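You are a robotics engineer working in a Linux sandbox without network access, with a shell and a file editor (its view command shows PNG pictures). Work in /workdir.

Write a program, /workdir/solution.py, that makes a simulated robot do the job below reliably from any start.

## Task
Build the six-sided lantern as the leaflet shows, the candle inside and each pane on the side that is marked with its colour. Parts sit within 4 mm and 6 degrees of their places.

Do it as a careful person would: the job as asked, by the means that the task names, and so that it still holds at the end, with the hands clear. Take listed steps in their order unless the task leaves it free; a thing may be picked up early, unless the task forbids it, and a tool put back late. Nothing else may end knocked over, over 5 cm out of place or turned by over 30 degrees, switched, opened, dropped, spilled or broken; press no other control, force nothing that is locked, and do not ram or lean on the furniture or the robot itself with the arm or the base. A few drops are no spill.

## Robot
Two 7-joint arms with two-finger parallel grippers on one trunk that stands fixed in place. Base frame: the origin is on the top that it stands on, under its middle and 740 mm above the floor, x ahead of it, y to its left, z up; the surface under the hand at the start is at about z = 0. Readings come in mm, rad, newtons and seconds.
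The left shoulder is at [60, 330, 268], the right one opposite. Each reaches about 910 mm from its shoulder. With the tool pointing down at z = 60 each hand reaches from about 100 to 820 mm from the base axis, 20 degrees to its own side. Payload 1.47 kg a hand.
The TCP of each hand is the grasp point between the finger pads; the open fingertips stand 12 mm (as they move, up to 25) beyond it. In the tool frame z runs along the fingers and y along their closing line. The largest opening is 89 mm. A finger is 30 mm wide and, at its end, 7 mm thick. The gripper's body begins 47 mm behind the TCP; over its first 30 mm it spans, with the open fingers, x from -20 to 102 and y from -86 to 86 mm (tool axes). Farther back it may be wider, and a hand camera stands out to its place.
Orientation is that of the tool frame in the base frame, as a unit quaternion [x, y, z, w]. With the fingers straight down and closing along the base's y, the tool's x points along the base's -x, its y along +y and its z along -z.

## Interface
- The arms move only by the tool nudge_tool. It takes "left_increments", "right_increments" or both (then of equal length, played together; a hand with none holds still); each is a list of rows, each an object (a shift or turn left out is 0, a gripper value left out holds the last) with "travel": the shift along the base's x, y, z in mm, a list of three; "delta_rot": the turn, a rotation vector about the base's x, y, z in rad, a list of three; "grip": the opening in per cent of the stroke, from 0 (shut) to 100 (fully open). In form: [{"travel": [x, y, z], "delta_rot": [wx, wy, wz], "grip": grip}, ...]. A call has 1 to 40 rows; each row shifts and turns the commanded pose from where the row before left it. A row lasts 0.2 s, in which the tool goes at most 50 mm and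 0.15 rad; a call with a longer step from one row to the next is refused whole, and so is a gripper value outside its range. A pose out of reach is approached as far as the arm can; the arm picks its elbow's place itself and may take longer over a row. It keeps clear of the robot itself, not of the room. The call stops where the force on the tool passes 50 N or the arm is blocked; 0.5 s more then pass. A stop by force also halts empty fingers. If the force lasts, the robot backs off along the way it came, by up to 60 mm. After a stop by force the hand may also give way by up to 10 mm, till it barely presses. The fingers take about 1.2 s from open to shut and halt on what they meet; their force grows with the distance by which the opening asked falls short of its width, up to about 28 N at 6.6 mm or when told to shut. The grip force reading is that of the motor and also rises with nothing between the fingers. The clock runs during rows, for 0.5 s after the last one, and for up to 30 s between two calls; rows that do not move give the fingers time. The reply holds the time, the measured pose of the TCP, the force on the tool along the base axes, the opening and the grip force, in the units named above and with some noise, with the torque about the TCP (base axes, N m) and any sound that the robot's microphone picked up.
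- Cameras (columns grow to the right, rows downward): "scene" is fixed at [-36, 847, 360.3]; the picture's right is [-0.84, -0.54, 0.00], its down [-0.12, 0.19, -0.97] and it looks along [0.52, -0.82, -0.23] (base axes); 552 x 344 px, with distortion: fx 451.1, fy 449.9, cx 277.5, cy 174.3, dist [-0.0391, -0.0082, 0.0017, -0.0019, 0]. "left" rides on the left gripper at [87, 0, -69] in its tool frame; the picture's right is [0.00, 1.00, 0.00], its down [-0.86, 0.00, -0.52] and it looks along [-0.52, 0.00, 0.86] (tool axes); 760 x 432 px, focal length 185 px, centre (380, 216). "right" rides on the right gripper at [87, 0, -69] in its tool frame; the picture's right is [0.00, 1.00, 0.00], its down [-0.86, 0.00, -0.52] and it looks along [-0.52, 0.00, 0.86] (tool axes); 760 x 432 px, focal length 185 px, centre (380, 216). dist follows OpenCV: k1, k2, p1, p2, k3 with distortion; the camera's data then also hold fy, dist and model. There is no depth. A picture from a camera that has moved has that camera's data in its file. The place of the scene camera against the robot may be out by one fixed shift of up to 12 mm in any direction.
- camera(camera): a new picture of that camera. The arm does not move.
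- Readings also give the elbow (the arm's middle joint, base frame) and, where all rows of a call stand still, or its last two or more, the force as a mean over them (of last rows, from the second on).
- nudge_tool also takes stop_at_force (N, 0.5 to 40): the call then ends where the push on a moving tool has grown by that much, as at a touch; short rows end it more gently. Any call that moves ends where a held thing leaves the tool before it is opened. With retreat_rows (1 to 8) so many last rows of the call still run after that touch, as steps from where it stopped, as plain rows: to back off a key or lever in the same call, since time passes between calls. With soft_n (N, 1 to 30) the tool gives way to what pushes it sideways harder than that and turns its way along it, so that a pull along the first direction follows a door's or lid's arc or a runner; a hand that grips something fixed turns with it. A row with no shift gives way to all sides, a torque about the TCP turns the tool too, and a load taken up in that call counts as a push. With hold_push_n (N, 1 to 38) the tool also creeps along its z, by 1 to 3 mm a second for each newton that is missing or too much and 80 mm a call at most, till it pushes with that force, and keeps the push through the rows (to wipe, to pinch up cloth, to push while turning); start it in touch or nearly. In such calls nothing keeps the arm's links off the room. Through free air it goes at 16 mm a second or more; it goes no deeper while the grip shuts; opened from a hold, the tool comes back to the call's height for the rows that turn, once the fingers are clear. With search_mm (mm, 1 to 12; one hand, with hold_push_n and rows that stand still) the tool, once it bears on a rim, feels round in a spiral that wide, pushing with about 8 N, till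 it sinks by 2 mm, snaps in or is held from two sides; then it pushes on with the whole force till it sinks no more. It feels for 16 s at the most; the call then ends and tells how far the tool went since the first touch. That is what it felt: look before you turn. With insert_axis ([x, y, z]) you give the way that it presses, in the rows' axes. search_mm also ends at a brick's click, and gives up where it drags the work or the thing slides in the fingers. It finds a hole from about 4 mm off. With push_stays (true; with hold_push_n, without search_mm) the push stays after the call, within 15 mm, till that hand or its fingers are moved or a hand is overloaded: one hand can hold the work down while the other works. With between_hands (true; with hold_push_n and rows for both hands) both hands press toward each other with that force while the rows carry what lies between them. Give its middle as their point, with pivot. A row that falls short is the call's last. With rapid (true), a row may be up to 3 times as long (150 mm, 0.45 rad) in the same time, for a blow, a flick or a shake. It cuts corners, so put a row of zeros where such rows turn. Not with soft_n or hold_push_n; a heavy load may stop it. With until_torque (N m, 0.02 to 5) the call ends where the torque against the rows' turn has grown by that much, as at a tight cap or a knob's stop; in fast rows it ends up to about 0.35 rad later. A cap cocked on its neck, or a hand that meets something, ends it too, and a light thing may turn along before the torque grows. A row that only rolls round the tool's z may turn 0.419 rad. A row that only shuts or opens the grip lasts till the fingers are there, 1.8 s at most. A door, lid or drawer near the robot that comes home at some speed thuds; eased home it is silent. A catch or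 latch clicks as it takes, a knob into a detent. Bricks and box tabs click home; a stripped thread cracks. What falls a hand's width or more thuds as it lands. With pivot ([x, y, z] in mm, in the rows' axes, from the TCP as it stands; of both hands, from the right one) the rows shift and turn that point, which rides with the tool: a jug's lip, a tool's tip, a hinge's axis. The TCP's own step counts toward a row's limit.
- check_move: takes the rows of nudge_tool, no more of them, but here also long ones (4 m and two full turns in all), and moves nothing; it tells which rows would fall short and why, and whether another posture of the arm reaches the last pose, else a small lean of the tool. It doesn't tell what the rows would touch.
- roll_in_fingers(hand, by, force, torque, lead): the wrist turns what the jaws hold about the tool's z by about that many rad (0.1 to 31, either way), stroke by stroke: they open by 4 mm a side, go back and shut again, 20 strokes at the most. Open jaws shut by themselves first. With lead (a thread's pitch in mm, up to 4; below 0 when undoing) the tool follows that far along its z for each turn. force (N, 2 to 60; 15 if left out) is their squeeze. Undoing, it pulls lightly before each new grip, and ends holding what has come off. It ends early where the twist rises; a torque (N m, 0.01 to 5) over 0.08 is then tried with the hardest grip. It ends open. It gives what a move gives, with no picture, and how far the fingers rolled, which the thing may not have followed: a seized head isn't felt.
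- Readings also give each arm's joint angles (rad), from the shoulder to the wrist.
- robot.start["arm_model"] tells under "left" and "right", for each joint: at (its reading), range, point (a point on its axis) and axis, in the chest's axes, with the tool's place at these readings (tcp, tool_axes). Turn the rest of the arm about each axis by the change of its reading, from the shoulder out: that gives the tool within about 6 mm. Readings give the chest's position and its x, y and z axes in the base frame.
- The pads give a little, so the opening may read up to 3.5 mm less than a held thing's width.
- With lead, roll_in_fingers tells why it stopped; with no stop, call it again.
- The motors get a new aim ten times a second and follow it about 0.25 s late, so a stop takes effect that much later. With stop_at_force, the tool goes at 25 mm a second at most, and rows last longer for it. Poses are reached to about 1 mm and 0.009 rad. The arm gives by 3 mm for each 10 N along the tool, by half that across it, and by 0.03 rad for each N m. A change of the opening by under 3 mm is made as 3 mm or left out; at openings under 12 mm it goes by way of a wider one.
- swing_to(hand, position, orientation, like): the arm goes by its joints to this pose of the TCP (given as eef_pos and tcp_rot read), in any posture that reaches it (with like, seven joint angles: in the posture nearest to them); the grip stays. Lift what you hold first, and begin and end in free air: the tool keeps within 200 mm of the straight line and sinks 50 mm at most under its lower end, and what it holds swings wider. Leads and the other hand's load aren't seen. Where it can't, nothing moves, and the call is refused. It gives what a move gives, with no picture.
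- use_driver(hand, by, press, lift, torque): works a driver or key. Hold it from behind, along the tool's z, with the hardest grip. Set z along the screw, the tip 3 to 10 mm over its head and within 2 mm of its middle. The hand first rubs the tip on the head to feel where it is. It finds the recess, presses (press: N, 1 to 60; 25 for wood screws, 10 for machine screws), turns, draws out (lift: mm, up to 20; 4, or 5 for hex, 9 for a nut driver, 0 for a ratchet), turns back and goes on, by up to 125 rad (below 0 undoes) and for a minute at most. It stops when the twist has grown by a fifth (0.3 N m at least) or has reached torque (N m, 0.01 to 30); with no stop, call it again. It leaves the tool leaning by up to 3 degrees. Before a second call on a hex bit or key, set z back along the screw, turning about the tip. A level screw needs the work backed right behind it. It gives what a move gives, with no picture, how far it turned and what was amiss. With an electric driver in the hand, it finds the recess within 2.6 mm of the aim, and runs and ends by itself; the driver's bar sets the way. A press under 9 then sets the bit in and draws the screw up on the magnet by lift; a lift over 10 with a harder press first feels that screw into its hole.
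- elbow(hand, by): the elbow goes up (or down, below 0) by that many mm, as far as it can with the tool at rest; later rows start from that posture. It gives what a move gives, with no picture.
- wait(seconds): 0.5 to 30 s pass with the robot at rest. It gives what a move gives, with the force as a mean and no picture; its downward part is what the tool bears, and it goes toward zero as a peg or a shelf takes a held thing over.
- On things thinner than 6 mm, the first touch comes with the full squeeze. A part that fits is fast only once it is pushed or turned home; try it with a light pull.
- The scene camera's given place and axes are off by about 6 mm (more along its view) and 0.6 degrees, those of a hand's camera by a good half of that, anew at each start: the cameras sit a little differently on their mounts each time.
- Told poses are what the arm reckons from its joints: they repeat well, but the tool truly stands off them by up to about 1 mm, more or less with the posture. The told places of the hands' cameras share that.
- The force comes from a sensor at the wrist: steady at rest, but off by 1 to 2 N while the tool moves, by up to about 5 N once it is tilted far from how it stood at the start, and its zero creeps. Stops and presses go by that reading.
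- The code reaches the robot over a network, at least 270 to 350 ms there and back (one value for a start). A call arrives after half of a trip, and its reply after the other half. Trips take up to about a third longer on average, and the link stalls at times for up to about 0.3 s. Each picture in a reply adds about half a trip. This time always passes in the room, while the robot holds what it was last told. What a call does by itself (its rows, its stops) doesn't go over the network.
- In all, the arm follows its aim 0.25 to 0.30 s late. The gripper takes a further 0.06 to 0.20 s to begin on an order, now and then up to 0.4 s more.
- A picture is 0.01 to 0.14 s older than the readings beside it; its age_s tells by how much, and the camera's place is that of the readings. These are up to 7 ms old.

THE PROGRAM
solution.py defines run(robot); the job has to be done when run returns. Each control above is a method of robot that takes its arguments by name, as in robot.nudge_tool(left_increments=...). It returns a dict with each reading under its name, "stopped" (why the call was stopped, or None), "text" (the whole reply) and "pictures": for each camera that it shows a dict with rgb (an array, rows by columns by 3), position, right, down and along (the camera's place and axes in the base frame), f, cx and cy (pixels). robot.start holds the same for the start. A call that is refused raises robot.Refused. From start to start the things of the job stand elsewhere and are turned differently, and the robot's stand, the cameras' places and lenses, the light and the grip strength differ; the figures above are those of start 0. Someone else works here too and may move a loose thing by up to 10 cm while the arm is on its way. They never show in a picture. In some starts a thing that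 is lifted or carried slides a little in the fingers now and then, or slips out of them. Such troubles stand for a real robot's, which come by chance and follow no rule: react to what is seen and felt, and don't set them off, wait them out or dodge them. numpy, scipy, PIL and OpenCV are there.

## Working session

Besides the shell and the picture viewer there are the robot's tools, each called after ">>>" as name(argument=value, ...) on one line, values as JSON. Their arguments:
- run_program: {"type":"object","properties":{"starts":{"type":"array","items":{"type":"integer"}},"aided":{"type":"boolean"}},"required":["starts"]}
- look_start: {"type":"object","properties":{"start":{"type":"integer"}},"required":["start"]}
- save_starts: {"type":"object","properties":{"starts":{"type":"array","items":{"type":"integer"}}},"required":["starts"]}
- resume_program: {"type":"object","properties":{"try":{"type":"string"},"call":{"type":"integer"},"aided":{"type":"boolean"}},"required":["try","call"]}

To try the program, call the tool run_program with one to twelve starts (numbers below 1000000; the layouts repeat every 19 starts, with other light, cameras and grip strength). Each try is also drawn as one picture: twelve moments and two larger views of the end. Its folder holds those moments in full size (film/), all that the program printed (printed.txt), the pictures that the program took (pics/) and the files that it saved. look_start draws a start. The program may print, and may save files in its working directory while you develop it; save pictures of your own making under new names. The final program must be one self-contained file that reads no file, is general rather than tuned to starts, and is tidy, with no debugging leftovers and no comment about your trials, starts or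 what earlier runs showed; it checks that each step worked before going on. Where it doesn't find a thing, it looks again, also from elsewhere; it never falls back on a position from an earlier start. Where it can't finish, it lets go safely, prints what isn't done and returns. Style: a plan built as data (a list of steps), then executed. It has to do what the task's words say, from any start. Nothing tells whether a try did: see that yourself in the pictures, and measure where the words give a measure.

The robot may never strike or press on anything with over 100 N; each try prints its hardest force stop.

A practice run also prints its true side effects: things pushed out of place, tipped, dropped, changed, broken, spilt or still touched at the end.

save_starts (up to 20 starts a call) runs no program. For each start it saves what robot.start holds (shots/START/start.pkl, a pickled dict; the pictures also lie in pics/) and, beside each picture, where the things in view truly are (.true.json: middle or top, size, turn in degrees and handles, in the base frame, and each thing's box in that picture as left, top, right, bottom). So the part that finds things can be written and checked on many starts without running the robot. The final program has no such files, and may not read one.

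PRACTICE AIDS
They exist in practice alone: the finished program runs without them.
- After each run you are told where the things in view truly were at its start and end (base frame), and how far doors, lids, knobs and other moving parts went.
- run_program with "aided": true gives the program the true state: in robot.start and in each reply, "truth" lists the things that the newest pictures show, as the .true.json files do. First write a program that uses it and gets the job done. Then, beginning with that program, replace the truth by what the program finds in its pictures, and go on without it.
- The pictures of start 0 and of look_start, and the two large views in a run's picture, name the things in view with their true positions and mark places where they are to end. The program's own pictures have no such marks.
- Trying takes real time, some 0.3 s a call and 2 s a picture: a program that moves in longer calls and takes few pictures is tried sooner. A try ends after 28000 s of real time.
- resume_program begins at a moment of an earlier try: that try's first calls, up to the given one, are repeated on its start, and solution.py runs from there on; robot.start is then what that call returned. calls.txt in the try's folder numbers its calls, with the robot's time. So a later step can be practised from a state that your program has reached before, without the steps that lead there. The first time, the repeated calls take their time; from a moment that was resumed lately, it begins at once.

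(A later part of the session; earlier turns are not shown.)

>>> run_program(starts=[39,40,41,42,43,45,46,47], aided=true)

```text
start 39: the program ran to its end; ended at 1572 s after 757 calls; force stops 0; side effects: none; picture: runs/035_start39/film.png
truly, at the start (base frame, mm): lantern plinth middle [226.0, 97.0, 11.0], turned 67.0 degrees; lantern post middle [212.0, 414.0, 70.0], turned -92.0 degrees; lantern post middle [210.0, 359.0, 70.0], turned -92.0 degrees; lantern post middle [208.0, 304.0, 70.0], turned -92.0 degrees; lantern post middle [272.0, 411.0, 70.0], turned -92.0 degrees; lantern post middle [270.0, 356.0, 70.0], turned -92.0 degrees; lantern post middle [268.0, 301.0, 70.0], turned -92.0 degrees; orange pane middle [314.0, -153.0, 62.0], turned -62.0 degrees; green pane middle [363.0, -127.0, 62.0], turned -62.0 degrees; blue pane middle [353.0, -227.0, 62.0], turned -62.0 degrees; orange pane middle [450.0, -176.0, 62.0], turned -62.0 degrees; green pane middle [408.0, -103.0, 62.0], turned -62.0 degrees; blue pane middle [402.0, -202.0, 62.0], turned -62.0 degrees; flameless votive middle [359.0, 79.0, 34.0], turned -90.0 degrees; lantern roof middle [427.0, 453.0, 51.0], turned 74.0 degrees; leaflet middle [597.0, -19.0, 133.0], turned -90.0 degrees
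truly, at the end (base frame, mm): lantern plinth middle [226.0, 97.0, 11.0], turned 67.0 degrees; lantern post middle [190.0, 145.0, 70.0], turned 127.0 degrees; lantern post middle [203.0, 42.0, 70.0], turned -112.0 degrees; lantern post middle [262.0, 50.0, 70.0], turned -53.0 degrees; lantern post middle [286.0, 105.0, 70.0], turned 7.0 degrees; lantern post middle [250.0, 152.0, 70.0], turned 66.0 degrees; orange pane middle [219.0, 149.0, 76.0], turned -173.0 degrees; orange pane middle [233.0, 46.0, 76.0], turned 8.0 degrees; green pane middle [274.0, 78.0, 76.0], turned -113.0 degrees; blue pane middle [268.0, 128.0, 76.0], turned -52.0 degrees; lantern roof middle [227.0, 97.0, 173.0], turned 7.0 degrees; pane holder middle [381.0, -165.0, 12.0], turned -62.0 degrees; post holder middle [240.0, 358.0, 11.0], turned -92.0 degrees; leaflet middle [597.0, -19.0, 133.0], turned -90.0 degrees
[42] SOUND ['heard: thud']
[43] candle: INJECTED DROP u 0.35
[60] FOUND ('table', '[396.  45.  19.] err [0.7 2.2 0. ] lean 84.8/90 yaw 60/-115') 
[63] WAY pass left cost 300 lean 5
[83] TWO SIDES candle s0.37 [ 0.5  1.   0.4 -0.8  0.2  0. ] [420. -44. 284.] err [0.2 1.6 0.6] lean 0.7/0 yaw 46/-145
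[85] WAY seat right cost 40 lean 11
[126] SOUND ['heard: thud']
[127] post: INJECTED DROP u 0.28
[142] FOUND ('table', '[ 91. 214.   9.] err [ 0.7  1.2 -0.1] lean 90.0/90 yaw -4/175') 
[144] WAY move left cost 662 lean 20
[172] FOUND ('table', '[362. 247.   9.] err [ 0.9  0.9 -0.1] lean 90.0/90 yaw -166/15') 
[175] WAY pass left cost 300 lean 0
[185] stopped follow<glide<rise<take<fetch stopped in row 1 (left hand): the held thing left the tool; the comman [359.5, 253.4, 52.6]
[185] post: the left arm did not get there (stopped in row 1 (left hand): the held thing left the tool; the commanded pose is now the measured one)
[201] FOUND ('table', '[366. 248.   9.] err [ 1.9 -0.3 -0.2] lean 90.0/90 yaw -166/-166') 
[204] WAY pass left cost 300 lean 0
[224] TWO SIDES post s0.36 [-0.4 -0.9 -0.1  0.2 -0.4 -0. ] [420. -55. 255.] err [ 0.9  1.7 -0.6] lean 0.5/1 yaw -131/-100
[226] WAY seat right cost 50 lean 10
[355] TWO SIDES post s0.36 [-3.1 -1.7 -1.9 -1.   1.2  0. ] [422.  54. 262.] err [0.3 0.2 0.2] lean 1.7/2 yaw 150/151
[415] blue pane: INJECTED DROP u -0.04
[430] FOUND ('table', '[ 395. -267.   21.] err [0.4 2.7 1.8] lean 69.5/109 yaw 27/-153') 
[432] WAY pass right cost 300 lean 20
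[453] TWO SIDES pane s0.52 [   0.6   -1.1  109.5 -180.     1.4    0.1] [420.  56. 261.] err [ 0.4  0.9 -1.1] lean 0.4/179 yaw 1/-179
[455] WAY seat left cost 0 lean 0
[543] TWO SIDES pane s0.52 [ 1.1 -0.1 -4.3 -0.1  0.2 -0.4] [421. -55. 270.] err [ 0.6  1.2 -0.2] lean 0.1/0 yaw -0/-180
[552] TWO SIDES pane s0.54 [-0.2 -0.  -0.4 -0.  -0.1  0. ] [421. -54. 269.] err [1.  1.7 0.1] lean 0.2/0 yaw -0/-180
[586] SOUND ['heard: thud']
[587] blue pane: INJECTED DROP u 0.79
[603] FOUND ('table', '[374. 241.  26.] err [ 1.7  1.2 -0.5] lean 90.0/90 yaw 91/81') 
[606] WAY pass left cost 300 lean 0
[627] TWO SIDES pane s0.58 [ 1.6  0.6 -1.1  0.2 -0.5 -0.4] [420. -49. 257.] err [ 0.5  1.9 -2.4] lean 0.8/180 yaw 90/-90
[629] WAY seat right cost 40 lean 11
[757] The lantern is built.
time 1571.9 cpu 157

start 40: the program ran to its end; ended at 1795 s after 808 calls; force stops 0; side effects: none; picture: runs/035_start40/film.png
truly, at the start (base frame, mm): lantern plinth middle [276.0, 156.0, 11.0], turned 23.0 degrees; lantern post middle [235.0, 421.0, 70.0], turned -90.0 degrees; lantern post middle [234.0, 366.0, 70.0], turned -90.0 degrees; lantern post middle [234.0, 311.0, 70.0], turned -90.0 degrees; lantern post middle [295.0, 421.0, 70.0], turned -90.0 degrees; lantern post middle [294.0, 366.0, 70.0], turned -90.0 degrees; lantern post middle [294.0, 311.0, 70.0], turned -90.0 degrees; orange pane middle [238.0, -1.0, 62.0], turned -100.0 degrees; green pane middle [293.0, -10.0, 62.0], turned -100.0 degrees; blue pane middle [224.0, -84.0, 62.0], turned -100.0 degrees; orange pane middle [333.0, -102.0, 62.0], turned -100.0 degrees; green pane middle [343.0, -19.0, 62.0], turned -100.0 degrees; blue pane middle [279.0, -93.0, 62.0], turned -100.0 degrees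; flameless votive middle [419.0, 41.0, 34.0], turned 80.0 degrees; lantern roof middle [476.0, 462.0, 51.0], turned 178.0 degrees; leaflet middle [629.0, 100.0, 133.0], turned -90.0 degrees
truly, at the end (base frame, mm): lantern plinth middle [276.0, 156.0, 11.0], turned 23.0 degrees; lantern post middle [228.0, 193.0, 70.0], turned 143.0 degrees; lantern post middle [268.0, 97.0, 70.0], turned -97.0 degrees; lantern post middle [220.0, 133.0, 70.0], turned -157.0 degrees; lantern post middle [283.0, 216.0, 70.0], turned 82.0 degrees; lantern post middle [331.0, 179.0, 70.0], turned 23.0 degrees; lantern post middle [323.0, 120.0, 70.0], turned -37.0 degrees; orange pane middle [308.0, 197.0, 76.0], turned -37.0 degrees; green pane middle [296.0, 108.0, 76.0], turned -157.0 degrees; blue pane middle [225.0, 163.0, 76.0], turned -97.0 degrees; orange pane middle [244.0, 116.0, 76.0], turned 143.0 degrees; green pane middle [256.0, 205.0, 76.0], turned 23.0 degrees; blue pane middle [327.0, 149.0, 76.0], turned -98.0 degrees; lantern roof middle [276.0, 155.0, 173.0], turned 142.0 degrees; post holder middle [264.0, 366.0, 11.0], turned -90.0 degrees; leaflet middle [629.0, 100.0, 133.0], turned -90.0 degrees
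[158] SOUND ['heard: thud']
[159] post: INJECTED DROP u 1.07
[174] FOUND ('table', '[289. 293.  33.] err [-1.8  0.3  2.1] lean 84.8/90 yaw 166/-8') 
[176] WAY move left cost 644 lean 5
[206] FOUND ('table', '[415. 586.   9.] err [-0.   0.3 -0.3] lean 90.0/90 yaw 70/-110') 
[209] WAY pass left cost 311 lean 0
[229] TWO SIDES post s0.38 [-0.4  0.4 -0.6  0.7 -0.1  0. ] [421. -58. 267.] err [-0.2 -1.1  0.1] lean 0.9/0 yaw 46/-97
[231] WAY seat right cost 10 lean 1
[276] SOUND ['heard: thud']
[277] post: INJECTED DROP u -0.02
[292] FOUND ('table', '[229. 328.  32.] err [-1.  -0.5  0.9] lean 90.0/90 yaw 94/-85') 
[294] WAY move left cost 662 lean 20
[322] FOUND ('table', '[304. 573.   9.] err [ 0.3 -0.6 -0.1] lean 90.0/90 yaw -140/-140') 
[325] WAY pass left cost 300 lean 0
[349] TWO SIDES post s0.41 [-0.4  0.6 -0.5  0.  -0.3 -0. ] [420. -57. 256.] err [-0.1 -0.5 -0.5] lean 0.4/0 yaw 126/-92
[351] WAY seat right cost 0 lean 0
[451] SOUND ['heard: thud']
[452] green pane: INJECTED DROP u 0.41
[467] FOUND ('table', '[330.  43.  21.] err [ 0.1 -0.4  2. ] lean 78.2/80 yaw -67/113') 
[470] WAY move left cost 695 lean 37
[480] green pane: the fingers did not get hold of it
[495] FOUND ('table', '[334.  52.   2.] err [-0.3  0.2  0. ] lean 90.0/90 yaw -97/83') 
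[495] NO WAY ways
[495] NO WAY shoves
[522] NO WAY ways
[526] SHOVE right [271.  57.  30.] [329.  41.  30.]
[548] FOUND ('table', '[380.  41.   2.] err [0.2 0.3 0. ] lean 90.0/90 yaw -97/83') 
[551] SHOVE left [381.  -1.  30.] [397.  57.  30.]
[571] FOUND ('table', '[391.  92.   2.] err [-1.   0.6  0. ] lean 90.0/90 yaw 103/103') 
[574] WAY pass left cost 300 lean 0
[594] TWO SIDES pane s0.34 [ 0.4  1.3 -0.7 -0.1  0.   0.2] [420. -63. 259.] err [-1.1 -0.6 -1.1] lean 0.1/0 yaw 180/180
[596] WAY seat right cost 25 lean 10
[641] SOUND ['heard: thud']
[642] orange pane: INJECTED DROP u 0.71
[658] FOUND ('table', '[384.  70.   2.] err [0.3 0.1 0. ] lean 90.0/90 yaw -52/-52') 
[661] WAY pass left cost 311 lean 0
[681] TWO SIDES pane s0.38 [-0.4 -0.6 -0.4  0.5  0.3  0.2] [420. -63. 270.] err [-0.4 -1.3 -1. ] lean 0.5/180 yaw 0/0
[683] WAY seat right cost 0 lean 0
[808] The lantern is built.
time 1794.8 cpu 210

start 41: the program ran to its end; ended at 2890 s after 1240 calls; force stops 73, the hardest at 78 N; side effects: none; picture: runs/035_start41/film.png
truly, at the start (base frame, mm): lantern plinth middle [429.0, -2.0, 11.0], turned 180.0 degrees; lantern post middle [156.0, 172.0, 70.0], turned -62.0 degrees; lantern post middle [182.0, 123.0, 70.0], turned -62.0 degrees; lantern post middle [207.0, 74.0, 70.0], turned -62.0 degrees; lantern post middle [209.0, 200.0, 70.0], turned -62.0 degrees; lantern post middle [235.0, 151.0, 70.0], turned -62.0 degrees; lantern post middle [260.0, 102.0, 70.0], turned -62.0 degrees; orange pane middle [359.0, -189.0, 62.0], turned -123.0 degrees; green pane middle [406.0, -219.0, 62.0], turned -123.0 degrees; blue pane middle [314.0, -260.0, 62.0], turned -123.0 degrees; orange pane middle [406.0, -319.0, 62.0],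 turned -123.0 degrees; green pane middle [449.0, -247.0, 62.0], turned -123.0 degrees; blue pane middle [360.0, -290.0, 62.0], turned -123.0 degrees; flameless votive middle [260.0, -4.0, 34.0], turned -114.0 degrees; lantern roof middle [457.0, 353.0, 51.0], turned -152.0 degrees; leaflet middle [658.0, -32.0, 133.0], turned -91.0 degrees
truly, at the end (base frame, mm): lantern plinth middle [429.0, -2.0, 11.0], turned 180.0 degrees; lantern post middle [399.0, -54.0, 70.0], turned -120.0 degrees; lantern post middle [369.0, -2.0, 70.0], turned 180.0 degrees; lantern post middle [459.0, 50.0, 70.0], turned 60.0 degrees; lantern post middle [459.0, -54.0, 70.0], turned -60.0 degrees; lantern post middle [400.0, 50.0, 70.0], turned 120.0 degrees; lantern post middle [489.0, -3.0, 70.0], turned 0.0 degrees; orange pane middle [384.0, -29.0, 76.0], turned -61.0 degrees; green pane middle [429.0, -54.0, 76.0], turned 179.0 degrees; blue pane middle [474.0, -29.0, 76.0], turned -121.0 degrees; orange pane middle [474.0, 23.0, 76.0], turned -60.0 degrees; green pane middle [360.0, -599.0, 2.0], turned 109.0 degrees; blue pane middle [385.0, 24.0, 76.0], turned -120.0 degrees; flameless votive middle [430.0, -2.0, 42.0], turned -114.0 degrees; lantern roof middle [457.0, 353.0, 51.0], turned -152.0 degrees; pane holder middle [383.0, -256.0, 12.0], turned -122.0 degrees
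r [3.2 0.9 2.2] lean 87.7/90 yaw 111/109') 
[1183] NO WAY shoves
[1185] WAY move right cost 633 lean 2
[1186] stopped follow<glide<close_in<take<fetch stopped in row 4 (right hand): the force on the tool passed its limit  [389.5, -579.5, 243.5]
[1186] green pane: the right arm did not get there (stopped in row 4 (right hand): the force on the tool passed its limit at 50 N (the readings are from after the stop); the com
[1188] stopped swing<bring<look_round<look_for stopped (right hand): the force on the tool passed its limit at 57 N ( [355.3, -604.1, 280.3]
[1191] stopped swing<bring<look_round<look_for stopped (right hand): the force on the tool passed its limit at 60 N ( [369.5, -555.4, 278.1]
[1199] FOUND ('table', '[ 359. -600.    4.] err [-1.3 -0.8  2.4] lean 89.2/90 yaw 110/109') 
[1199] NO WAY ways
[1199] NO WAY shoves
[1200] stopped swing<bring<look_round<look_for stopped (right hand): the force on the tool passed its limit at 57 N ( [361.7, -603.8, 280.4]
[1203] stopped swing<bring<look_round<look_for stopped (right hand): the force on the tool passed its limit at 61 N ( [365.6, -557.5, 275.1]
[1219] FOUND ('table', '[ 359. -600.    4.] err [-1.4 -0.8  2.1] lean 89.3/90 yaw 110/109') 
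[1219] NO WAY ways
[1219] NO WAY shoves
[1220] stopped swing<bring<look_round<look_for stopped (right hand): the force on the tool passed its limit at 56 N ( [351.9, -603.9, 277.4]
[1223] stopped swing<bring<look_round<look_for stopped (right hand): the force on the tool passed its limit at 60 N ( [369.1, -554.7, 277.2]
[1231] FOUND ('table', '[ 361. -599.    2.] err [ 0.8 -0.4  0. ] lean 90.0/90 yaw 110/109') 
[1232] stopped swing<bring<approach<fetch stopped (right hand): the force on the tool passed its limit at 52 N ( [368.6, -581.5, 282.8]
[1233] stopped swing<bring<approach<fetch stopped (right hand): the force on the tool passed its limit at 57 N ( [363.2, -582.6, 284.7]
[1234] stopped swing<bring<approach<fetch stopped (right hand): the force on the tool passed its limit at 58 N ( [381.4, -565.3, 279.3]
[1236] WAY move right cost 644 lean 0
[1237] stopped follow<glide<close_in<take<fetch stopped in row 3 (right hand): the force on the tool passed its limit  [401.5, -578.8, 268.4]
[1237] green pane: the right arm did not get there (stopped in row 3 (right hand): the force on the tool passed its limit at 50 N (the readings are from after the stop); the com
[1237] Stopped: no pane can be got into its place.
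[1240] Not done: green pane, roof.
time 2889.8 cpu 634

start 42: the program ran to its end; ended at 4063 s after 1557 calls; force stops 12, the hardest at 67 N; side effects: hex candle on the floor; picture: runs/035_start42/film.png
truly, at the start (base frame, mm): lantern plinth middle [349.0, 17.0, 11.0], turned 174.0 degrees; lantern post middle [285.0, 320.0, 70.0], turned -90.0 degrees; lantern post middle [285.0, 265.0, 70.0], turned -90.0 degrees; lantern post middle [285.0, 210.0, 70.0], turned -90.0 degrees; lantern post middle [345.0, 320.0, 70.0], turned -90.0 degrees; lantern post middle [345.0, 265.0, 70.0], turned -90.0 degrees; lantern post middle [345.0, 210.0, 70.0], turned -90.0 degrees; orange pane middle [221.0, -142.0, 62.0], turned -101.0 degrees; green pane middle [275.0, -153.0, 62.0], turned -101.0 degrees; blue pane middle [205.0, -224.0, 62.0], turned -101.0 degrees; orange pane middle [313.0, -246.0, 62.0], turned -101.0 degrees; green pane middle [326.0, -163.0, 62.0], turned -101.0 degrees; blue pane middle [259.0, -235.0, 62.0], turned -101.0 degrees; flameless votive middle [202.0, 139.0, 34.0], turned -78.0 degrees; lantern roof middle [450.0, 224.0, 51.0], turned -92.0 degrees; post holder middle [315.0, 265.0, 11.0], turned -90.0 degrees
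truly, at the end (base frame, mm): lantern plinth middle [349.0, 17.0, 11.0], turned 174.0 degrees; lantern post middle [314.0, -32.0, 70.0], turned -126.0 degrees; lantern post middle [289.0, 23.0, 70.0], turned 174.0 degrees; lantern post middle [325.0, 72.0, 70.0], turned 115.0 degrees; lantern post middle [384.0, 66.0, 70.0], turned 54.0 degrees; lantern post middle [409.0, 11.0, 70.0], turned -6.0 degrees; lantern post middle [374.0, -38.0, 70.0], turned -64.0 degrees; orange pane middle [302.0, -4.0, 76.0], turned 115.0 degrees; green pane middle [343.0, -34.0, 76.0], turned 174.0 degrees; blue pane middle [391.0, -13.0, 76.0], turned -126.0 degrees; orange pane middle [404.0, 444.0, 2.0], turned 25.0 degrees; green pane middle [354.0, 69.0, 76.0], turned 174.0 degrees; blue pane middle [307.0, 47.0, 76.0], turned -126.0 degrees; lantern roof middle [450.0, 224.0, 51.0], turned -92.0 degrees; post holder middle [315.0, 265.0, 11.0], turned -90.0 degrees; pane holder middle [264.0, -194.0, 12.0], turned -102.0 degrees
d pose is now the measured one)
[1403] FOUND ('table', '[ 402. -368.   26.] err [ 1.2  0.6 -0.5] lean 90.0/90 yaw 81/24') 
[1405] WAY pass right cost 300 lean 0
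[1425] TWO SIDES pane s0.62 [-3.8 -0.4 -7.3 -0.  -1.6  1.5] [419.  55. 253.] err [ 0.8  0.1 -5.9] lean 1.5/177 yaw -88/90
[1425] NO WAY <genexpr>
[1425] orange pane: the other hand cannot take it
[1427] REPOSTURE right travel<lay_down<free_hands<look_for
[1428] stopped follow<glide<travel<lay_down<free_hands<look_for stopped in row 5 (right hand): the force on the tool passed its limit  [415.0, -520.7, 283.4]
[1429] stopped follow<travel<lay_down<free_hands<look_for stopped in row 6 (right hand): the force on the tool passed its limit  [419.0, -517.0, 212.4]
[1430] stopped follow<travel<lay_down<free_hands<look_for stopped in row 7 (right hand): the force on the tool passed its limit  [412.2, -525.3, 282.1]
[1448] FOUND ('table', '[ 347. -434.   26.] err [ 1.3  1.5 -0.5] lean 90.0/90 yaw -1/-23') 
[1450] WAY pass right cost 300 lean 0
[1470] TWO SIDES pane s0.61 [ -0.3   0.7 114.9 179.9  -3.    0.8] [419.  51. 252.] err [ 0.8 -0.1 -7.5] lean 0.8/179 yaw -88/90
[1470] NO WAY <genexpr>
[1470] orange pane: the other hand cannot take it
[1472] stopped swing<travel<lay_down<free_hands<look_for stopped (right hand): the force on the tool passed its limit at 60 N ( [385.5, -553.2, 325.3]
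[1473] stopped follow<travel<lay_down<free_hands<look_for stopped in row 6 (right hand): the force on the tool passed its limit  [401.2, -539.1, 317.1]
[1474] stopped follow<travel<lay_down<free_hands<look_for stopped in row 6 (right hand): the force on the tool passed its limit  [419.3, -531.8, 308.8]
[1492] FOUND ('table', '[ 402. -368.   26.] err [ 1.2  1.1 -0.5] lean 90.0/90 yaw -71/-23') 
[1494] WAY pass right cost 300 lean 0
[1506] stopped follow<travel<pass_over<fetch stopped in row 9 (right hand): the held thing left the tool; the comma [439.9, -210.1, 279.0]
[1506] SOUND ['heard: thud']
[1506] orange pane: the right arm did not get there (stopped in row 9 (right hand): the held thing left the tool; the commanded pose is now the measured one)
[1521] FOUND ('table', '[454. -41.   2.] err [1.1 2.2 0. ] lean 90.0/90 yaw -27/153') 
[1524] WAY move left cost 713 lean 40
[1537] REPOSTURE left travel<lay_down<free_hands<look_for
[1555] FOUND ('table', '[404. 444.   2.] err [0.4 0.  0. ] lean 90.0/90 yaw -155/25') 
[1555] Stopped: no pane can be got into its place.
[1557] Not done: orange pane, roof.
time 4062.8 cpu 1201

start 43: the program ran to its end; ended at 1622 s after 767 calls; force stops 0; side effects: none; picture: runs/035_start43/film.png
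truly, at the start (base frame, mm): lantern plinth middle [319.0, 146.0, 11.0], turned 169.0 degrees; lantern post middle [209.0, 437.0, 70.0], turned -73.0 degrees; lantern post middle [225.0, 385.0, 70.0], turned -73.0 degrees; lantern post middle [241.0, 332.0, 70.0], turned -73.0 degrees; lantern post middle [266.0, 455.0, 70.0], turned -73.0 degrees; lantern post middle [283.0, 402.0, 70.0], turned -73.0 degrees; lantern post middle [299.0, 350.0, 70.0], turned -73.0 degrees; orange pane middle [353.0, -1.0, 62.0], turned -109.0 degrees; green pane middle [404.0, -19.0, 62.0], turned -109.0 degrees; blue pane middle [325.0, -80.0, 62.0], turned -109.0 degrees; orange pane middle [429.0, -117.0, 62.0], turned -109.0 degrees; green pane middle [453.0, -36.0, 62.0], turned -109.0 degrees; blue pane middle [377.0, -98.0, 62.0], turned -109.0 degrees; flameless votive middle [139.0, 134.0, 34.0], turned -145.0 degrees; lantern roof middle [451.0, 418.0, 51.0], turned 23.0 degrees; leaflet middle [609.0, 45.0, 133.0], turned -93.0 degrees
truly, at the end (base frame, mm): lantern plinth middle [320.0, 146.0, 11.0], turned 169.0 degrees; lantern post middle [339.0, 89.0, 70.0], turned -70.0 degrees; lantern post middle [280.0, 101.0, 70.0], turned -132.0 degrees; lantern post middle [260.0, 157.0, 70.0], turned 169.0 degrees; lantern post middle [378.0, 135.0, 70.0], turned -11.0 degrees; lantern post middle [359.0, 191.0, 70.0], turned 50.0 degrees; lantern post middle [300.0, 203.0, 70.0], turned 109.0 degrees; green pane middle [309.0, 95.0, 76.0], turned -11.0 degrees; blue pane middle [358.0, 112.0, 76.0], turned 49.0 degrees; green pane middle [328.0, 197.0, 76.0], turned -11.0 degrees; blue pane middle [280.0, 180.0, 76.0], turned -130.0 degrees; lantern roof middle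 [319.0, 145.0, 173.0], turned -11.0 degrees; post holder middle [254.0, 393.0, 11.0], turned -73.0 degrees; leaflet middle [611.0, 45.0, 133.0], turned -93.0 degrees; pane holder middle [388.0, -58.0, 12.0], turned -109.0 degrees
[36] LOST candle 0.12 74 watch<close_in<take<fetch
[111] SOUND ['heard: thud']
[112] post: INJECTED DROP u 0.20
[127] FOUND ('table', '[193. 272.   9.] err [-0.4 -0.7 -0.2] lean 90.0/90 yaw -70/-69') 
[129] WAY move left cost 640 lean 20
[159] FOUND ('table', '[368. 585.   9.] err [ 1.  -0.9 -0. ] lean 90.0/90 yaw 70/70') 
[162] WAY pass left cost 300 lean 0
[182] TWO SIDES post s0.41 [ 1.   0.6 -0.5 -0.  -0.3 -0. ] [421. -56. 256.] err [ 0.5  0.1 -0.7] lean 0.3/0 yaw 36/-89
[184] WAY seat right cost 50 lean 10
[257] SOUND ['heard: thud']
[258] post: INJECTED DROP u -0.17
[273] FOUND ('table', '[252. 332.  32.] err [-0.1 -1.8  0.8] lean 90.0/90 yaw 152/152') 
[275] WAY move left cost 666 lean 15
[304] FOUND ('table', '[307. 578.   9.] err [ 0.4 -0.7 -0.3] lean 90.0/90 yaw 100/-80') 
[307] WAY pass left cost 300 lean 0
[328] TWO SIDES post s0.39 [-0.6  2.   0.   0.3 -0.4 -0. ] [421. -55. 257.] err [ 0.5  0.4 -0.1] lean 0.7/0 yaw -46/-93
[330] WAY seat right cost 60 lean 1
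[435] SOUND ['heard: thud']
[436] blue pane: INJECTED DROP u 0.68
[452] FOUND ('table', '[475. 158.   2.] err [ 1.  -1.7  0. ] lean 90.0/90 yaw -13/-12') 
[455] WAY move left cost 640 lean 20
[483] FOUND ('table', '[380. 570.   2.] err [ 1.2 -0.8  0. ] lean 90.0/90 yaw 36/-144') 
[486] WAY pass left cost 300 lean 0
[507] TWO SIDES pane s0.43 [  0.5  -0.5 108.8 179.9  -0.1  -0.3] [421. -61. 259.] err [ 0.7  0.4 -0.1] lean 0.2/0 yaw -0/180
[509] WAY seat right cost 80 lean 20
[684] SOUND ['heard: thud']
[685] orange pane: INJECTED DROP u -0.08
[701] FOUND ('table', '[347.   1.  62.] err [0.3 0.5 0.4] lean 3.6/5 yaw -109/-109') 
[704] WAY seat left cost 0 lean 4
[767] The lantern is built.
time 1621.5 cpu 174

start 45: the program ran to its end; ended at 5732 s after 1935 calls; force stops 0; side effects: hex pane3 on the floor; picture: runs/035_start45/film.png
truly, at the start (base frame, mm): lantern plinth middle [416.0, -73.0, 11.0], turned 37.0 degrees; lantern post middle [302.0, 247.0, 70.0], turned -107.0 degrees; lantern post middle [286.0, 195.0, 70.0], turned -107.0 degrees; lantern post middle [270.0, 142.0, 70.0], turned -107.0 degrees; lantern post middle [360.0, 230.0, 70.0], turned -107.0 degrees; lantern post middle [343.0, 177.0, 70.0], turned -107.0 degrees; lantern post middle [327.0, 124.0, 70.0], turned -107.0 degrees; orange pane middle [321.0, -291.0, 62.0], turned -62.0 degrees; green pane middle [370.0, -265.0, 62.0], turned -62.0 degrees; blue pane middle [361.0, -365.0, 62.0], turned -62.0 degrees; orange pane middle [458.0, -312.0, 62.0], turned -62.0 degrees; green pane middle [415.0, -240.0, 62.0], turned -62.0 degrees; blue pane middle [410.0, -338.0, 62.0], turned -62.0 degrees; flameless votive middle [249.0, 34.0, 34.0], turned 75.0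 degrees; lantern roof middle [508.0, 258.0, 51.0], turned 140.0 degrees; post holder middle [315.0, 186.0, 11.0], turned -107.0 degrees
truly, at the end (base frame, mm): lantern plinth middle [419.0, -64.0, 11.0], turned 47.0 degrees; lantern post middle [379.0, -108.0, 70.0], turned -132.0 degrees; lantern post middle [361.0, -51.0, 70.0], turned 168.0 degrees; lantern post middle [437.0, -122.0, 70.0], turned -73.0 degrees; lantern post middle [478.0, -77.0, 70.0], turned -12.0 degrees; lantern post middle [401.0, -7.0, 70.0], turned 107.0 degrees; lantern post middle [460.0, -20.0, 70.0], turned 47.0 degrees; orange pane middle [408.0, -115.0, 76.0], turned -13.0 degrees; green pane middle [458.0, -99.0, 76.0], turned 48.0 degrees; blue pane middle [369.0, -80.0, 76.0], turned 107.0 degrees; green pane middle [381.0, -29.0, 76.0], turned 48.0 degrees; blue pane middle [469.0, -48.0, 76.0], turned 108.0 degrees; flameless votive middle [419.0, -64.0, 42.0], turned -129.0 degrees; lantern roof middle [508.0, 258.0, 51.0], turned 140.0 degrees; pane holder middle [388.0, -302.0, 12.0], turned -62.0 degrees; post holder middle [314.0, 186.0, 11.0], turned -107.0 degrees
an 19.9/0 yaw 110/101') 
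[1422] NO WAY shoves
[1422] NO WAY ways
[1454] FOUND ('table', '[396.  -9.  58.] err [ 19.2  15.6 -18.4] lean 12.3/0 yaw 36/40') 
[1454] NO WAY shoves
[1454] NO WAY ways
[1476] FOUND ('table', '[ 387. -109.   54.] err [ -6.1   5.1 -21.8] lean 6.0/0 yaw -15/-19') 
[1476] NO WAY shoves
[1476] NO WAY ways
[1499] FOUND ('table', '[461. -48.  61.] err [  0.4   6.6 -15. ] lean 6.0/0 yaw 120/101') 
[1499] NO WAY shoves
[1499] NO WAY ways
[1522] FOUND ('table', '[ 399. -116.   61.] err [  5.8  -2.1 -14.9] lean 4.6/0 yaw 179/-19') 
[1522] NO WAY shoves
[1522] NO WAY ways
[1545] FOUND ('table', '[460. -54.  73.] err [-0.6  0.5 -2.9] lean 2.8/0 yaw 117/101') 
[1545] NO WAY shoves
[1545] NO WAY ways
[1568] FOUND ('table', '[ 402. -117.   72.] err [ 9.4 -2.8 -3.6] lean 3.6/0 yaw -176/-19') 
[1568] NO WAY shoves
[1568] NO WAY ways
[1601] FOUND ('table', '[459. -34.  55.] err [ -2.   21.5 -20.7] lean 4.7/0 yaw 103/101') 
[1601] NO WAY shoves
[1601] NO WAY ways
[1633] FOUND ('table', '[385. -19.  69.] err [ 8.   6.4 -6.6] lean 3.9/0 yaw 36/40') 
[1633] NO WAY shoves
[1633] NO WAY ways
[1655] FOUND ('table', '[ 400. -117.   62.] err [  6.7  -2.8 -14.3] lean 2.1/0 yaw 4/-19') 
[1655] NO WAY shoves
[1655] NO WAY ways
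[1688] FOUND None [('blue pane', [359.0, -75.0, 76.0], 101.0, 180), ('orange pane', [349.0, 563.0, -738.0], -154.0, 90)]
[1720] FOUND ('table', '[ 406. -117.   54.] err [ 13.3  -3.2 -22. ] lean 10.7/0 yaw -5/-19') 
[1720] NO WAY shoves
[1720] NO WAY ways
[1752] FOUND ('table', '[458. -45.  77.] err [-3.  10.4  1. ] lean 0.0/0 yaw 114/101') 
[1752] NO WAY shoves
[1752] NO WAY ways
[1784] FOUND ('table', '[364. -95.  59.] err [  4.8 -20.4 -17.4] lean 15.6/180 yaw -62/101') 
[1784] NO WAY shoves
[1787] WAY move left cost 691 lean 48
[1789] orange pane: it is not where it was seen
[1823] FOUND ('table', '[ 386. -109.   54.] err [ -6.9   5.4 -22.3] lean 15.5/0 yaw 144/-19') 
[1823] NO WAY ways
[1823] NO WAY shoves
[1855] FOUND ('table', '[ 383. -111.   54.] err [-10.1   3.1 -22.1] lean 6.2/0 yaw -29/-19') 
[1857] WAY move right cost 713 lean 56
[1868] orange pane: the fingers did not get hold of it
[1901] FOUND None [('blue pane', [369.0, -80.0, 76.0], 107.0, 180), ('orange pane', [349.0, 563.0, -738.0], -154.0, 90)]
[1933] FOUND None [('blue pane', [369.0, -80.0, 76.0], 107.0, 180), ('orange pane', [349.0, 563.0, -738.0], -154.0, 90)]
[1933] Stopped: no pane can be got into its place.
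[1935] Not done: orange pane, roof.
time 5732.2 cpu 2229

start 46: the program ran to its end; ended at 1271 s after 643 calls; force stops 0; side effects: none; picture: runs/035_start46/film.png
truly, at the start (base frame, mm): lantern plinth middle [350.0, 128.0, 11.0], turned 157.0 degrees; lantern post middle [218.0, 467.0, 70.0], turned -105.0 degrees; lantern post middle [204.0, 414.0, 70.0], turned -105.0 degrees; lantern post middle [190.0, 361.0, 70.0], turned -105.0 degrees; lantern post middle [276.0, 452.0, 70.0], turned -105.0 degrees; lantern post middle [262.0, 399.0, 70.0], turned -105.0 degrees; lantern post middle [248.0, 345.0, 70.0], turned -105.0 degrees; orange pane middle [255.0, -46.0, 62.0], turned -92.0 degrees; green pane middle [310.0, -48.0, 62.0], turned -92.0 degrees; blue pane middle [252.0, -130.0, 62.0], turned -92.0 degrees; orange pane middle [362.0, -134.0, 62.0], turned -92.0 degrees; green pane middle [361.0, -49.0, 62.0], turned -92.0 degrees; blue pane middle [307.0, -132.0, 62.0], turned -92.0 degrees; flameless votive middle [178.0, 163.0, 34.0], turned -93.0 degrees; lantern roof middle [428.0, 441.0, 51.0], turned -54.0 degrees; leaflet middle [579.0, 100.0, 133.0], turned -90.0 degrees
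truly, at the end (base frame, mm): lantern plinth middle [350.0, 128.0, 11.0], turned 157.0 degrees; lantern post middle [357.0, 69.0, 70.0], turned -84.0 degrees; lantern post middle [302.0, 92.0, 70.0], turned -143.0 degrees; lantern post middle [295.0, 152.0, 70.0], turned 157.0 degrees; lantern post middle [406.0, 104.0, 70.0], turned -23.0 degrees; lantern post middle [399.0, 164.0, 70.0], turned 36.0 degrees; lantern post middle [343.0, 188.0, 70.0], turned 98.0 degrees; green pane middle [330.0, 81.0, 76.0], turned 157.0 degrees; blue pane middle [381.0, 87.0, 76.0], turned -143.0 degrees; orange pane middle [299.0, 121.0, 76.0], turned -83.0 degrees; lantern roof middle [351.0, 128.0, 173.0], turned -23.0 degrees; leaflet middle [585.0, 98.0, 133.0], turned -92.0 degrees; post holder middle [233.0, 406.0, 11.0], turned -105.0 degrees; pane holder middle [306.0, -90.0, 12.0], turned -92.0 degrees
[71] SOUND ['heard: thud']
[72] post: INJECTED DROP u 0.82
[87] FOUND ('table', '[241. 162.   9.] err [ 0.2 -1.8 -0.1] lean 90.0/90 yaw 17/-164') 
[90] WAY pass left cost 311 lean 0
[102] REPOSTURE left travel<pass_over<fetch
[112] TWO SIDES post s0.46 [-0.8 -0.4 -0.9  0.3  0.1  0. ] [420. -58. 266.] err [ 0.5 -1.7 -0.8] lean 0.4/0 yaw 39/-91
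[114] WAY seat right cost 0 lean 0
[343] SOUND ['heard: thud']
[344] orange pane: INJECTED DROP u -0.07
[351] FOUND ('pane holder', '[253. -47.  62.] err [ 2.1 -1.7 -0. ] lean 0.0/2 yaw 88/-92') 
[404] SOUND ['heard: thud']
[405] blue pane: INJECTED DROP u 0.02
[420] FOUND ('table', '[307. -47.  26.] err [ 0.1 -2.1  0. ] lean 90.0/90 yaw -167/13') 
[422] WAY move right cost 785 lean 40
[436] REPOSTURE right travel<lay_down<free_hands<look_for
[454] FOUND ('table', '[ 312. -392.    2.] err [-0.3 -0.7  0. ] lean 90.0/90 yaw -36/145') 
[456] WAY pass right cost 300 lean 0
[476] TWO SIDES pane s0.46 [  -0.1   -0.6  108.5 -179.8    1.3   -0.5] [420.  62. 260.] err [ 1.  -1.  -0.4] lean 0.7/179 yaw 1/-179
[478] WAY seat left cost 0 lean 1
[506] TWO SIDES pane s0.49 [ 0.   0.8  0.4 -0.1 -0.2 -1.7] [420.  56. 274.] err [-0.2 -0.3 -0.3] lean 0.5/179 yaw -2/180
[601] roof: INJECTED DROP u 0.66
[608] FOUND ('roof', '[423. 256.  51.] err [-0.2  0.   0. ] lean 0.0/0 yaw 30/-30') 
[642] The lantern is built.
time 1270.6 cpu 90

start 47: the program ran to its end; ended at 2237 s after 1033 calls; force stops 1, the hardest at 58 N; side effects: none; picture: runs/035_start47/film.png
truly, at the start (base frame, mm): lantern plinth middle [408.0, 75.0, 11.0], turned -164.0 degrees; lantern post middle [197.0, 290.0, 70.0], turned -88.0 degrees; lantern post middle [199.0, 235.0, 70.0], turned -88.0 degrees; lantern post middle [201.0, 180.0, 70.0], turned -88.0 degrees; lantern post middle [257.0, 292.0, 70.0], turned -88.0 degrees; lantern post middle [259.0, 237.0, 70.0], turned -88.0 degrees; lantern post middle [261.0, 183.0, 70.0], turned -88.0 degrees; orange pane middle [312.0, -177.0, 62.0], turned -78.0 degrees; green pane middle [366.0, -165.0, 62.0], turned -78.0 degrees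; blue pane middle [330.0, -259.0, 62.0], turned -78.0 degrees; orange pane middle [438.0, -236.0, 62.0], turned -78.0 degrees; green pane middle [416.0, -154.0, 62.0], turned -78.0 degrees; blue pane middle [384.0, -247.0, 62.0], turned -78.0 degrees; flameless votive middle [307.0, -58.0, 34.0], turned 55.0 degrees; lantern roof middle [457.0, 312.0, 51.0], turned -81.0 degrees; pane holder middle [373.0, -207.0, 12.0], turned -78.0 degrees
truly, at the end (base frame, mm): lantern plinth middle [408.0, 75.0, 11.0], turned -164.0 degrees; lantern post middle [350.0, 59.0, 70.0], turned -164.0 degrees; lantern post middle [393.0, 17.0, 70.0], turned -104.0 degrees; lantern post middle [422.0, 134.0, 70.0], turned 76.0 degrees; lantern post middle [365.0, 117.0, 70.0], turned 137.0 degrees; lantern post middle [451.0, 34.0, 70.0], turned -44.0 degrees; lantern post middle [466.0, 92.0, 70.0], turned 16.0 degrees; orange pane middle [372.0, 38.0, 76.0], turned 136.0 degrees; green pane middle [422.0, 25.0, 76.0], turned -164.0 degrees; blue pane middle [459.0, 62.0, 76.0], turned -104.0 degrees; orange pane middle [444.0, 113.0, 76.0], turned -44.0 degrees; green pane middle [393.0, 125.0, 76.0], turned -164.0 degrees; blue pane middle [357.0, 88.0, 76.0], turned 76.0 degrees; lantern roof middle [500.0, 517.0, 33.0], turned -133.0 degrees; pane holder middle [373.0, -207.0, 12.0], turned -78.0 degrees; post holder middle [229.0, 236.0, 11.0], turned -88.0 degrees
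 hand): the force on the tool passed its limit a [685.2, 242.9, 223.3]
[689] roof: the left arm did not get there (stopped in row 7 (left hand): the force on the tool passed its limit at 58 N (the readings are from after the stop); the commanded p
[704] FOUND ('table', '[623. 335.  33.] err [ 0.6  1.1 -0.4] lean 54.5/125 yaw -37/-81') 
[704] NO WAY ways
[706] SHOVE left [689. 267.  66.] [637. 297.  66.]
[728] FOUND ('table', '[603. 349.  34.] err [0.9 1.3 0.7] lean 55.4/125 yaw -40/-85') 
[730] SHOVE left [667. 269.  67.] [615. 299.  67.]
[751] FOUND ('table', '[577. 368.  34.] err [0.3 0.8 1.1] lean 54.8/125 yaw -11/-100') 
[751] NO WAY ways
[753] SHOVE left [556. 265.  68.] [556. 325.  68.]
[774] FOUND ('table', '[536. 349.  82.] err [-45.5 -38.   49.3] lean 54.9/125 yaw -49/-94') 
[777] WAY seat left cost 0 lean 55
[794] roof: the fingers did not get hold of it
[809] FOUND ('table', '[528. 341.  83.] err [-53.6 -45.6  50.2] lean 55.1/125 yaw -49/-94') 
[811] SHOVE left [548. 291.  80.] [548. 351.  80.]
[831] FOUND ('table', '[537. 351.  83.] err [-45.7 -38.4  49.6] lean 55.1/125 yaw -50/-94') 
[834] WAY seat left cost 25 lean 47
[844] roof: the fingers did not get hold of it
[859] FOUND ('table', '[529. 344.  83.] err [-54.  -45.3  50.2] lean 54.9/125 yaw -49/-94') 
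[862] WAY seat left cost 0 lean 55
[875] roof: the fingers did not get hold of it
[890] FOUND ('table', '[530. 343.  83.] err [-53.  -46.   50.1] lean 55.6/125 yaw -49/-94') 
[892] SHOVE left [593. 285.  80.] [563. 337.  80.]
[912] FOUND ('table', '[578. 400.  34.] err [1.2 1.2 0.9] lean 55.6/125 yaw -45/-90') 
[912] NO WAY ways
[914] SHOVE left [631. 309.  67.] [589. 352.  67.]
[934] FOUND ('table', '[503. 383.  83.] err [-51.4 -30.4  50.4] lean 54.7/125 yaw -58/-103') 
[937] WAY seat left cost 25 lean 46
[950] roof: the fingers did not get hold of it
[965] FOUND ('table', '[553. 416.  34.] err [-0.7  3.3  1. ] lean 55.1/125 yaw -58/-103') 
[967] SHOVE left [582. 313.  67.] [552. 365.  67.]
[987] FOUND ('table', '[535. 458.  33.] err [1.1 1.  0.4] lean 55.3/125 yaw -107/-107') 
[987] NO WAY ways
[989] SHOVE left [561. 360.  67.] [531. 412.  67.]
[1009] FOUND ('table', '[516. 481.  33.] err [-0.3  0.9  0. ] lean 55.0/125 yaw -123/-122') 
[1009] NO WAY ways
[1011] SHOVE left [534. 399.  66.] [504. 451.  66.]
[1031] FOUND ('table', '[500. 520.  34.] err [-0.1  2.6  0.6] lean 54.8/125 yaw -133/-133') 
[1031] Stopped: no roof can be got into its place.
[1033] Not done: roof.
time 2236.8 cpu 352
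```

```bash
cd /workdir; for s in 41 42; do echo == $s; cut -c1-210 runs/035_start$s/printed.txt | head -48; done
```

```text
== 41
[96] SOUND ['heard: thud']
[97] post: INJECTED DROP u 0.82
[112] FOUND ('table', '[305.  88.   9.] err [-0.7 -0.9 -0. ] lean 90.0/90 yaw 21/21') 
[114] WAY pass right cost 344 lean 0
[134] TWO SIDES post s0.40 [-0.3 -1.   0.5  0.  -0.5  0. ] [420.  56. 300.] err [-1.2 -0.9 -0.7] lean 0.4/0 yaw 56/89
[136] WAY seat left cost 85 lean 10
[369] SOUND ['heard: thud']
[370] orange pane: INJECTED DROP u 0.50
[385] FOUND ('table', '[ 326. -134.    2.] err [-0.5 -1.6  0. ] lean 90.0/90 yaw -24/-25') 
[388] WAY pass left cost 333 lean 0
[408] TWO SIDES pane s0.37 [ -0.6   0.4 108.2 179.1  -5.1   0.3] [419. -60. 293.] err [-0.9  0.6  0.6] lean 1.0/0 yaw 3/0
[408] NO WAY <genexpr>
[408] orange pane: the other hand cannot take it
[428] FOUND ('table', '[ 250. -130.    2.] err [-1.5 -0.6  0. ] lean 90.0/90 yaw -5/-5') 
[430] WAY pass right cost 300 lean 0
[450] TWO SIDES pane s0.38 [   0.7    0.1  107.7 -179.5    0.1    0.3] [420.  61. 259.] err [-0.9  0.1 -0.6] lean 0.6/180 yaw -0/0
[452] WAY seat left cost 110 lean 30
[477] TWO SIDES pane s0.52 [-0.4  0.5  1.1 -0.2 -0.2 -0.5] [420.  55. 276.] err [-1.7  1.4  0. ] lean 0.3/179 yaw -1/0
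[486] TWO SIDES pane s0.44 [-0.3  0.1 -0.3  0.   0.3  0. ] [419.  55. 275.] err [-0.9  1.3 -0.2] lean 0.5/179 yaw -0/0
[499] JAM pane 34.3
[550] SOUND ['heard: thud']
[551] green pane: INJECTED DROP u 0.51
[566] FOUND ('table', '[ 389. -248.   26.] err [-0.2 -1.8  0. ] lean 90.0/90 yaw -59/121') 
[568] WAY move right cost 655 lean 0
[597] FOUND ('table', '[ 309. -420.    2.] err [-0.5 -0.1  0. ] lean 90.0/90 yaw -30/-31') 
[599] WAY move right cost 611 lean 0
[610] stopped follow<travel<lay_down<free_hands<look_for stopped in row 21 (right hand): the arm was blocked; the commanded pos [336.0, -490.5, 105.4]
[610] LEANT follow<travel<lay_down<free_hands<look_for
[628] FOUND ('table', '[ 367. -474.    2.] err [-0.8 -1.   0. ] lean 90.0/90 yaw 36/35') 
[630] WAY move right cost 611 lean 0
[634] green pane: it is not where it was seen
[649] FOUND ('table', '[ 307. -415.    2.] err [-1.3 -1.   0. ] lean 90.0/90 yaw 36/35') 
[651] WAY move right cost 611 lean 0
[679] FOUND ('table', '[ 321. -514.    2.] err [-0.2 -1.3  0. ] lean 90.0/90 yaw 55/55') 
[681] WAY move right cost 611 lean 0
[692] stopped follow<travel<lay_down<free_hands<look_for stopped in row 6 (right hand): the force on the tool passed its limit  [353.5, -575.2, 240.1]
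[710] FOUND ('table', '[ 350. -577.    2.] err [-0.5 -1.1  0. ] lean 90.0/90 yaw 110/110') 
[712] WAY pass right cost 300 lean 0
[713] stopped follow<glide<close_in<take<fetch stopped in row 3 (right hand): the force on the tool passed its limit  [341.9, -576.6, 254.2]
[713] green pane: the right arm did not get there (stopped in row 3 (right hand): the force on the tool passed its limit at 50 N (the readings are from after the stop); the com
[728] FOUND ('table', '[ 350. -577.    2.] err [-0.5 -0.8  0. ] lean 90.0/90 yaw 110/110') 
[728] NO WAY shoves
[730] WAY pass right cost 311 lean 0
[731] stopped follow<glide<close_in<take<fetch stopped in row 4 (right hand): the force on the tool passed its limit  [334.7, -578.7, 249.7]
[731] green pane: the right arm did not get there (stopped in row 4 (right hand): the force on the tool passed its limit at 50 N (the readings are from after the stop); the com
[746] FOUND ('table', '[ 349. -577.    2.] err [-0.5 -1.   0. ] lean 90.0/90 yaw -70/110') 
[748] WAY pass right cost 322 lean 0
[749] stopped follow<glide<close_in<take<fetch stopped in row 3 (right hand): the force on the tool passed its limit  [326.4, -580.6, 269.0]
== 42
[45] LOST candle 0.17 76 watch<close_in<take<fetch
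[61] SOUND ['heard: thud']
[62] candle: INJECTED DROP u 0.84
[63] SOUND ['heard: thud, thud, thud']
[95] FOUND None [('flameless votive', [317.0, -573.0, -721.0], -89.0, 90)]
[128] FOUND None [('flameless votive', [317.0, -573.0, -721.0], -89.0, 90)]
[161] FOUND None [('flameless votive', [317.0, -573.0, -721.0], -89.0, 90)]
[194] FOUND None [('flameless votive', [317.0, -573.0, -721.0], -89.0, 90)]
[227] FOUND None [('flameless votive', [317.0, -573.0, -721.0], -89.0, 90)]
[260] FOUND None [('flameless votive', [317.0, -573.0, -721.0], -89.0, 90)]
[293] FOUND None [('flameless votive', [317.0, -573.0, -721.0], -89.0, 90)]
[326] FOUND None [('flameless votive', [317.0, -573.0, -721.0], -89.0, 90)]
[359] FOUND None [('flameless votive', [317.0, -573.0, -721.0], -89.0, 90)]
[392] FOUND None [('flameless votive', [317.0, -573.0, -721.0], -89.0, 90)]
[399] FOUND ('plinth', '[350.  18.  42.] err [ 32.5 590.9 763. ] lean 0.0/90 yaw 55/-89') 
[559] stopped follow<glide<rise<take<fetch stopped in row 11 (left hand): the held thing left the tool; the comma [344.3, 210.2, 279.2]
[559] SOUND ['heard: thud']
[559] post: the left arm did not get there (stopped in row 11 (left hand): the held thing left the tool; the commanded pose is now the measured one)
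[574] FOUND ('table', '[326. 158.  25.] err [0.1 0.4 0.6] lean 74.6/105 yaw 5/67') 
[577] WAY pass left cost 344 lean 21
[590] REPOSTURE left travel<pass_over<fetch
[600] TWO SIDES post s0.33 [ 2.9  1.9  1.4  2.4 -3.7  0. ] [420. -60. 303.] err [0.8 1.7 1.6] lean 4.7/5 yaw 60/-61
[602] WAY seat right cost 230 lean 41
[617] SOUND ['heard: thud']
[618] post: INJECTED DROP u 0.93
[633] FOUND ('table', '[ 428. -162.    9.] err [ 0.8  0.7 -0. ] lean 90.0/90 yaw 10/-170') 
[636] WAY pass left cost 344 lean 0
[656] TWO SIDES post s0.30 [-1.8  0.9  0.3  0.3  1.   0. ] [419. -57. 300.] err [ 1.2  1.3 -0.2] lean 1.2/1 yaw -60/-95
[658] WAY seat right cost 110 lean 29
[759] stopped follow<glide<rise<take<fetch stopped in row 1 (right hand): the held thing left the tool; the comma [220.3, -140.5, 133.8]
[759] orange pane: the right arm did not get there (stopped in row 1 (right hand): the held thing left the tool; the commanded pose is now the measured one)
[778] FOUND ('table', '[233. -80.  44.] err [1.  1.7 1.2] lean 67.5/112 yaw -100/79') 
[780] WAY pass right cost 333 lean 22
[791] stopped follow<glide<rise<take<fetch stopped in row 9 (right hand): the held thing left the tool; the comma [225.9, -115.9, 217.5]
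[791] orange pane: the right arm did not get there (stopped in row 9 (right hand): the held thing left the tool; the commanded pose is now the measured one)
[810] FOUND ('table', '[189. -27.   2.] err [ 0.4 -0.1  0. ] lean 90.0/90 yaw 143/143') 
[812] WAY pass right cost 300 lean 0
[832] TWO SIDES pane s0.38 [  0.1   0.9 107.4 179.5  -0.6  -0.1] [420.  61. 260.] err [ 1.9  0.4 -0.1] lean 0.7/0 yaw -180/180
[834] WAY seat left cost 40 lean 10
[851] SOUND ['heard: thud']
[852] orange pane: INJECTED DROP u -0.20
[867] FOUND ('table', '[465.  63.   2.] err [0.9 1.  0. ] lean 90.0/90 yaw 57/-124') 
[869] WAY pass right cost 372 lean 0
[889] TWO SIDES pane s0.36 [   0.2   -0.3  109.4 -179.5   -0.8    0. ] [419.  62. 258.] err [ 1.9  1.  -0.1] lean 0.8/0 yaw -0/-180
[891] WAY seat left cost 40 lean 10
[998] SOUND ['heard: thud']
[999] orange pane: INJECTED DROP u 0.62
[1014] FOUND ('table', '[ 385. -271.   26.] err [-0.4  1.1 -0.5] lean 90.0/90 yaw 126/-173') 
```

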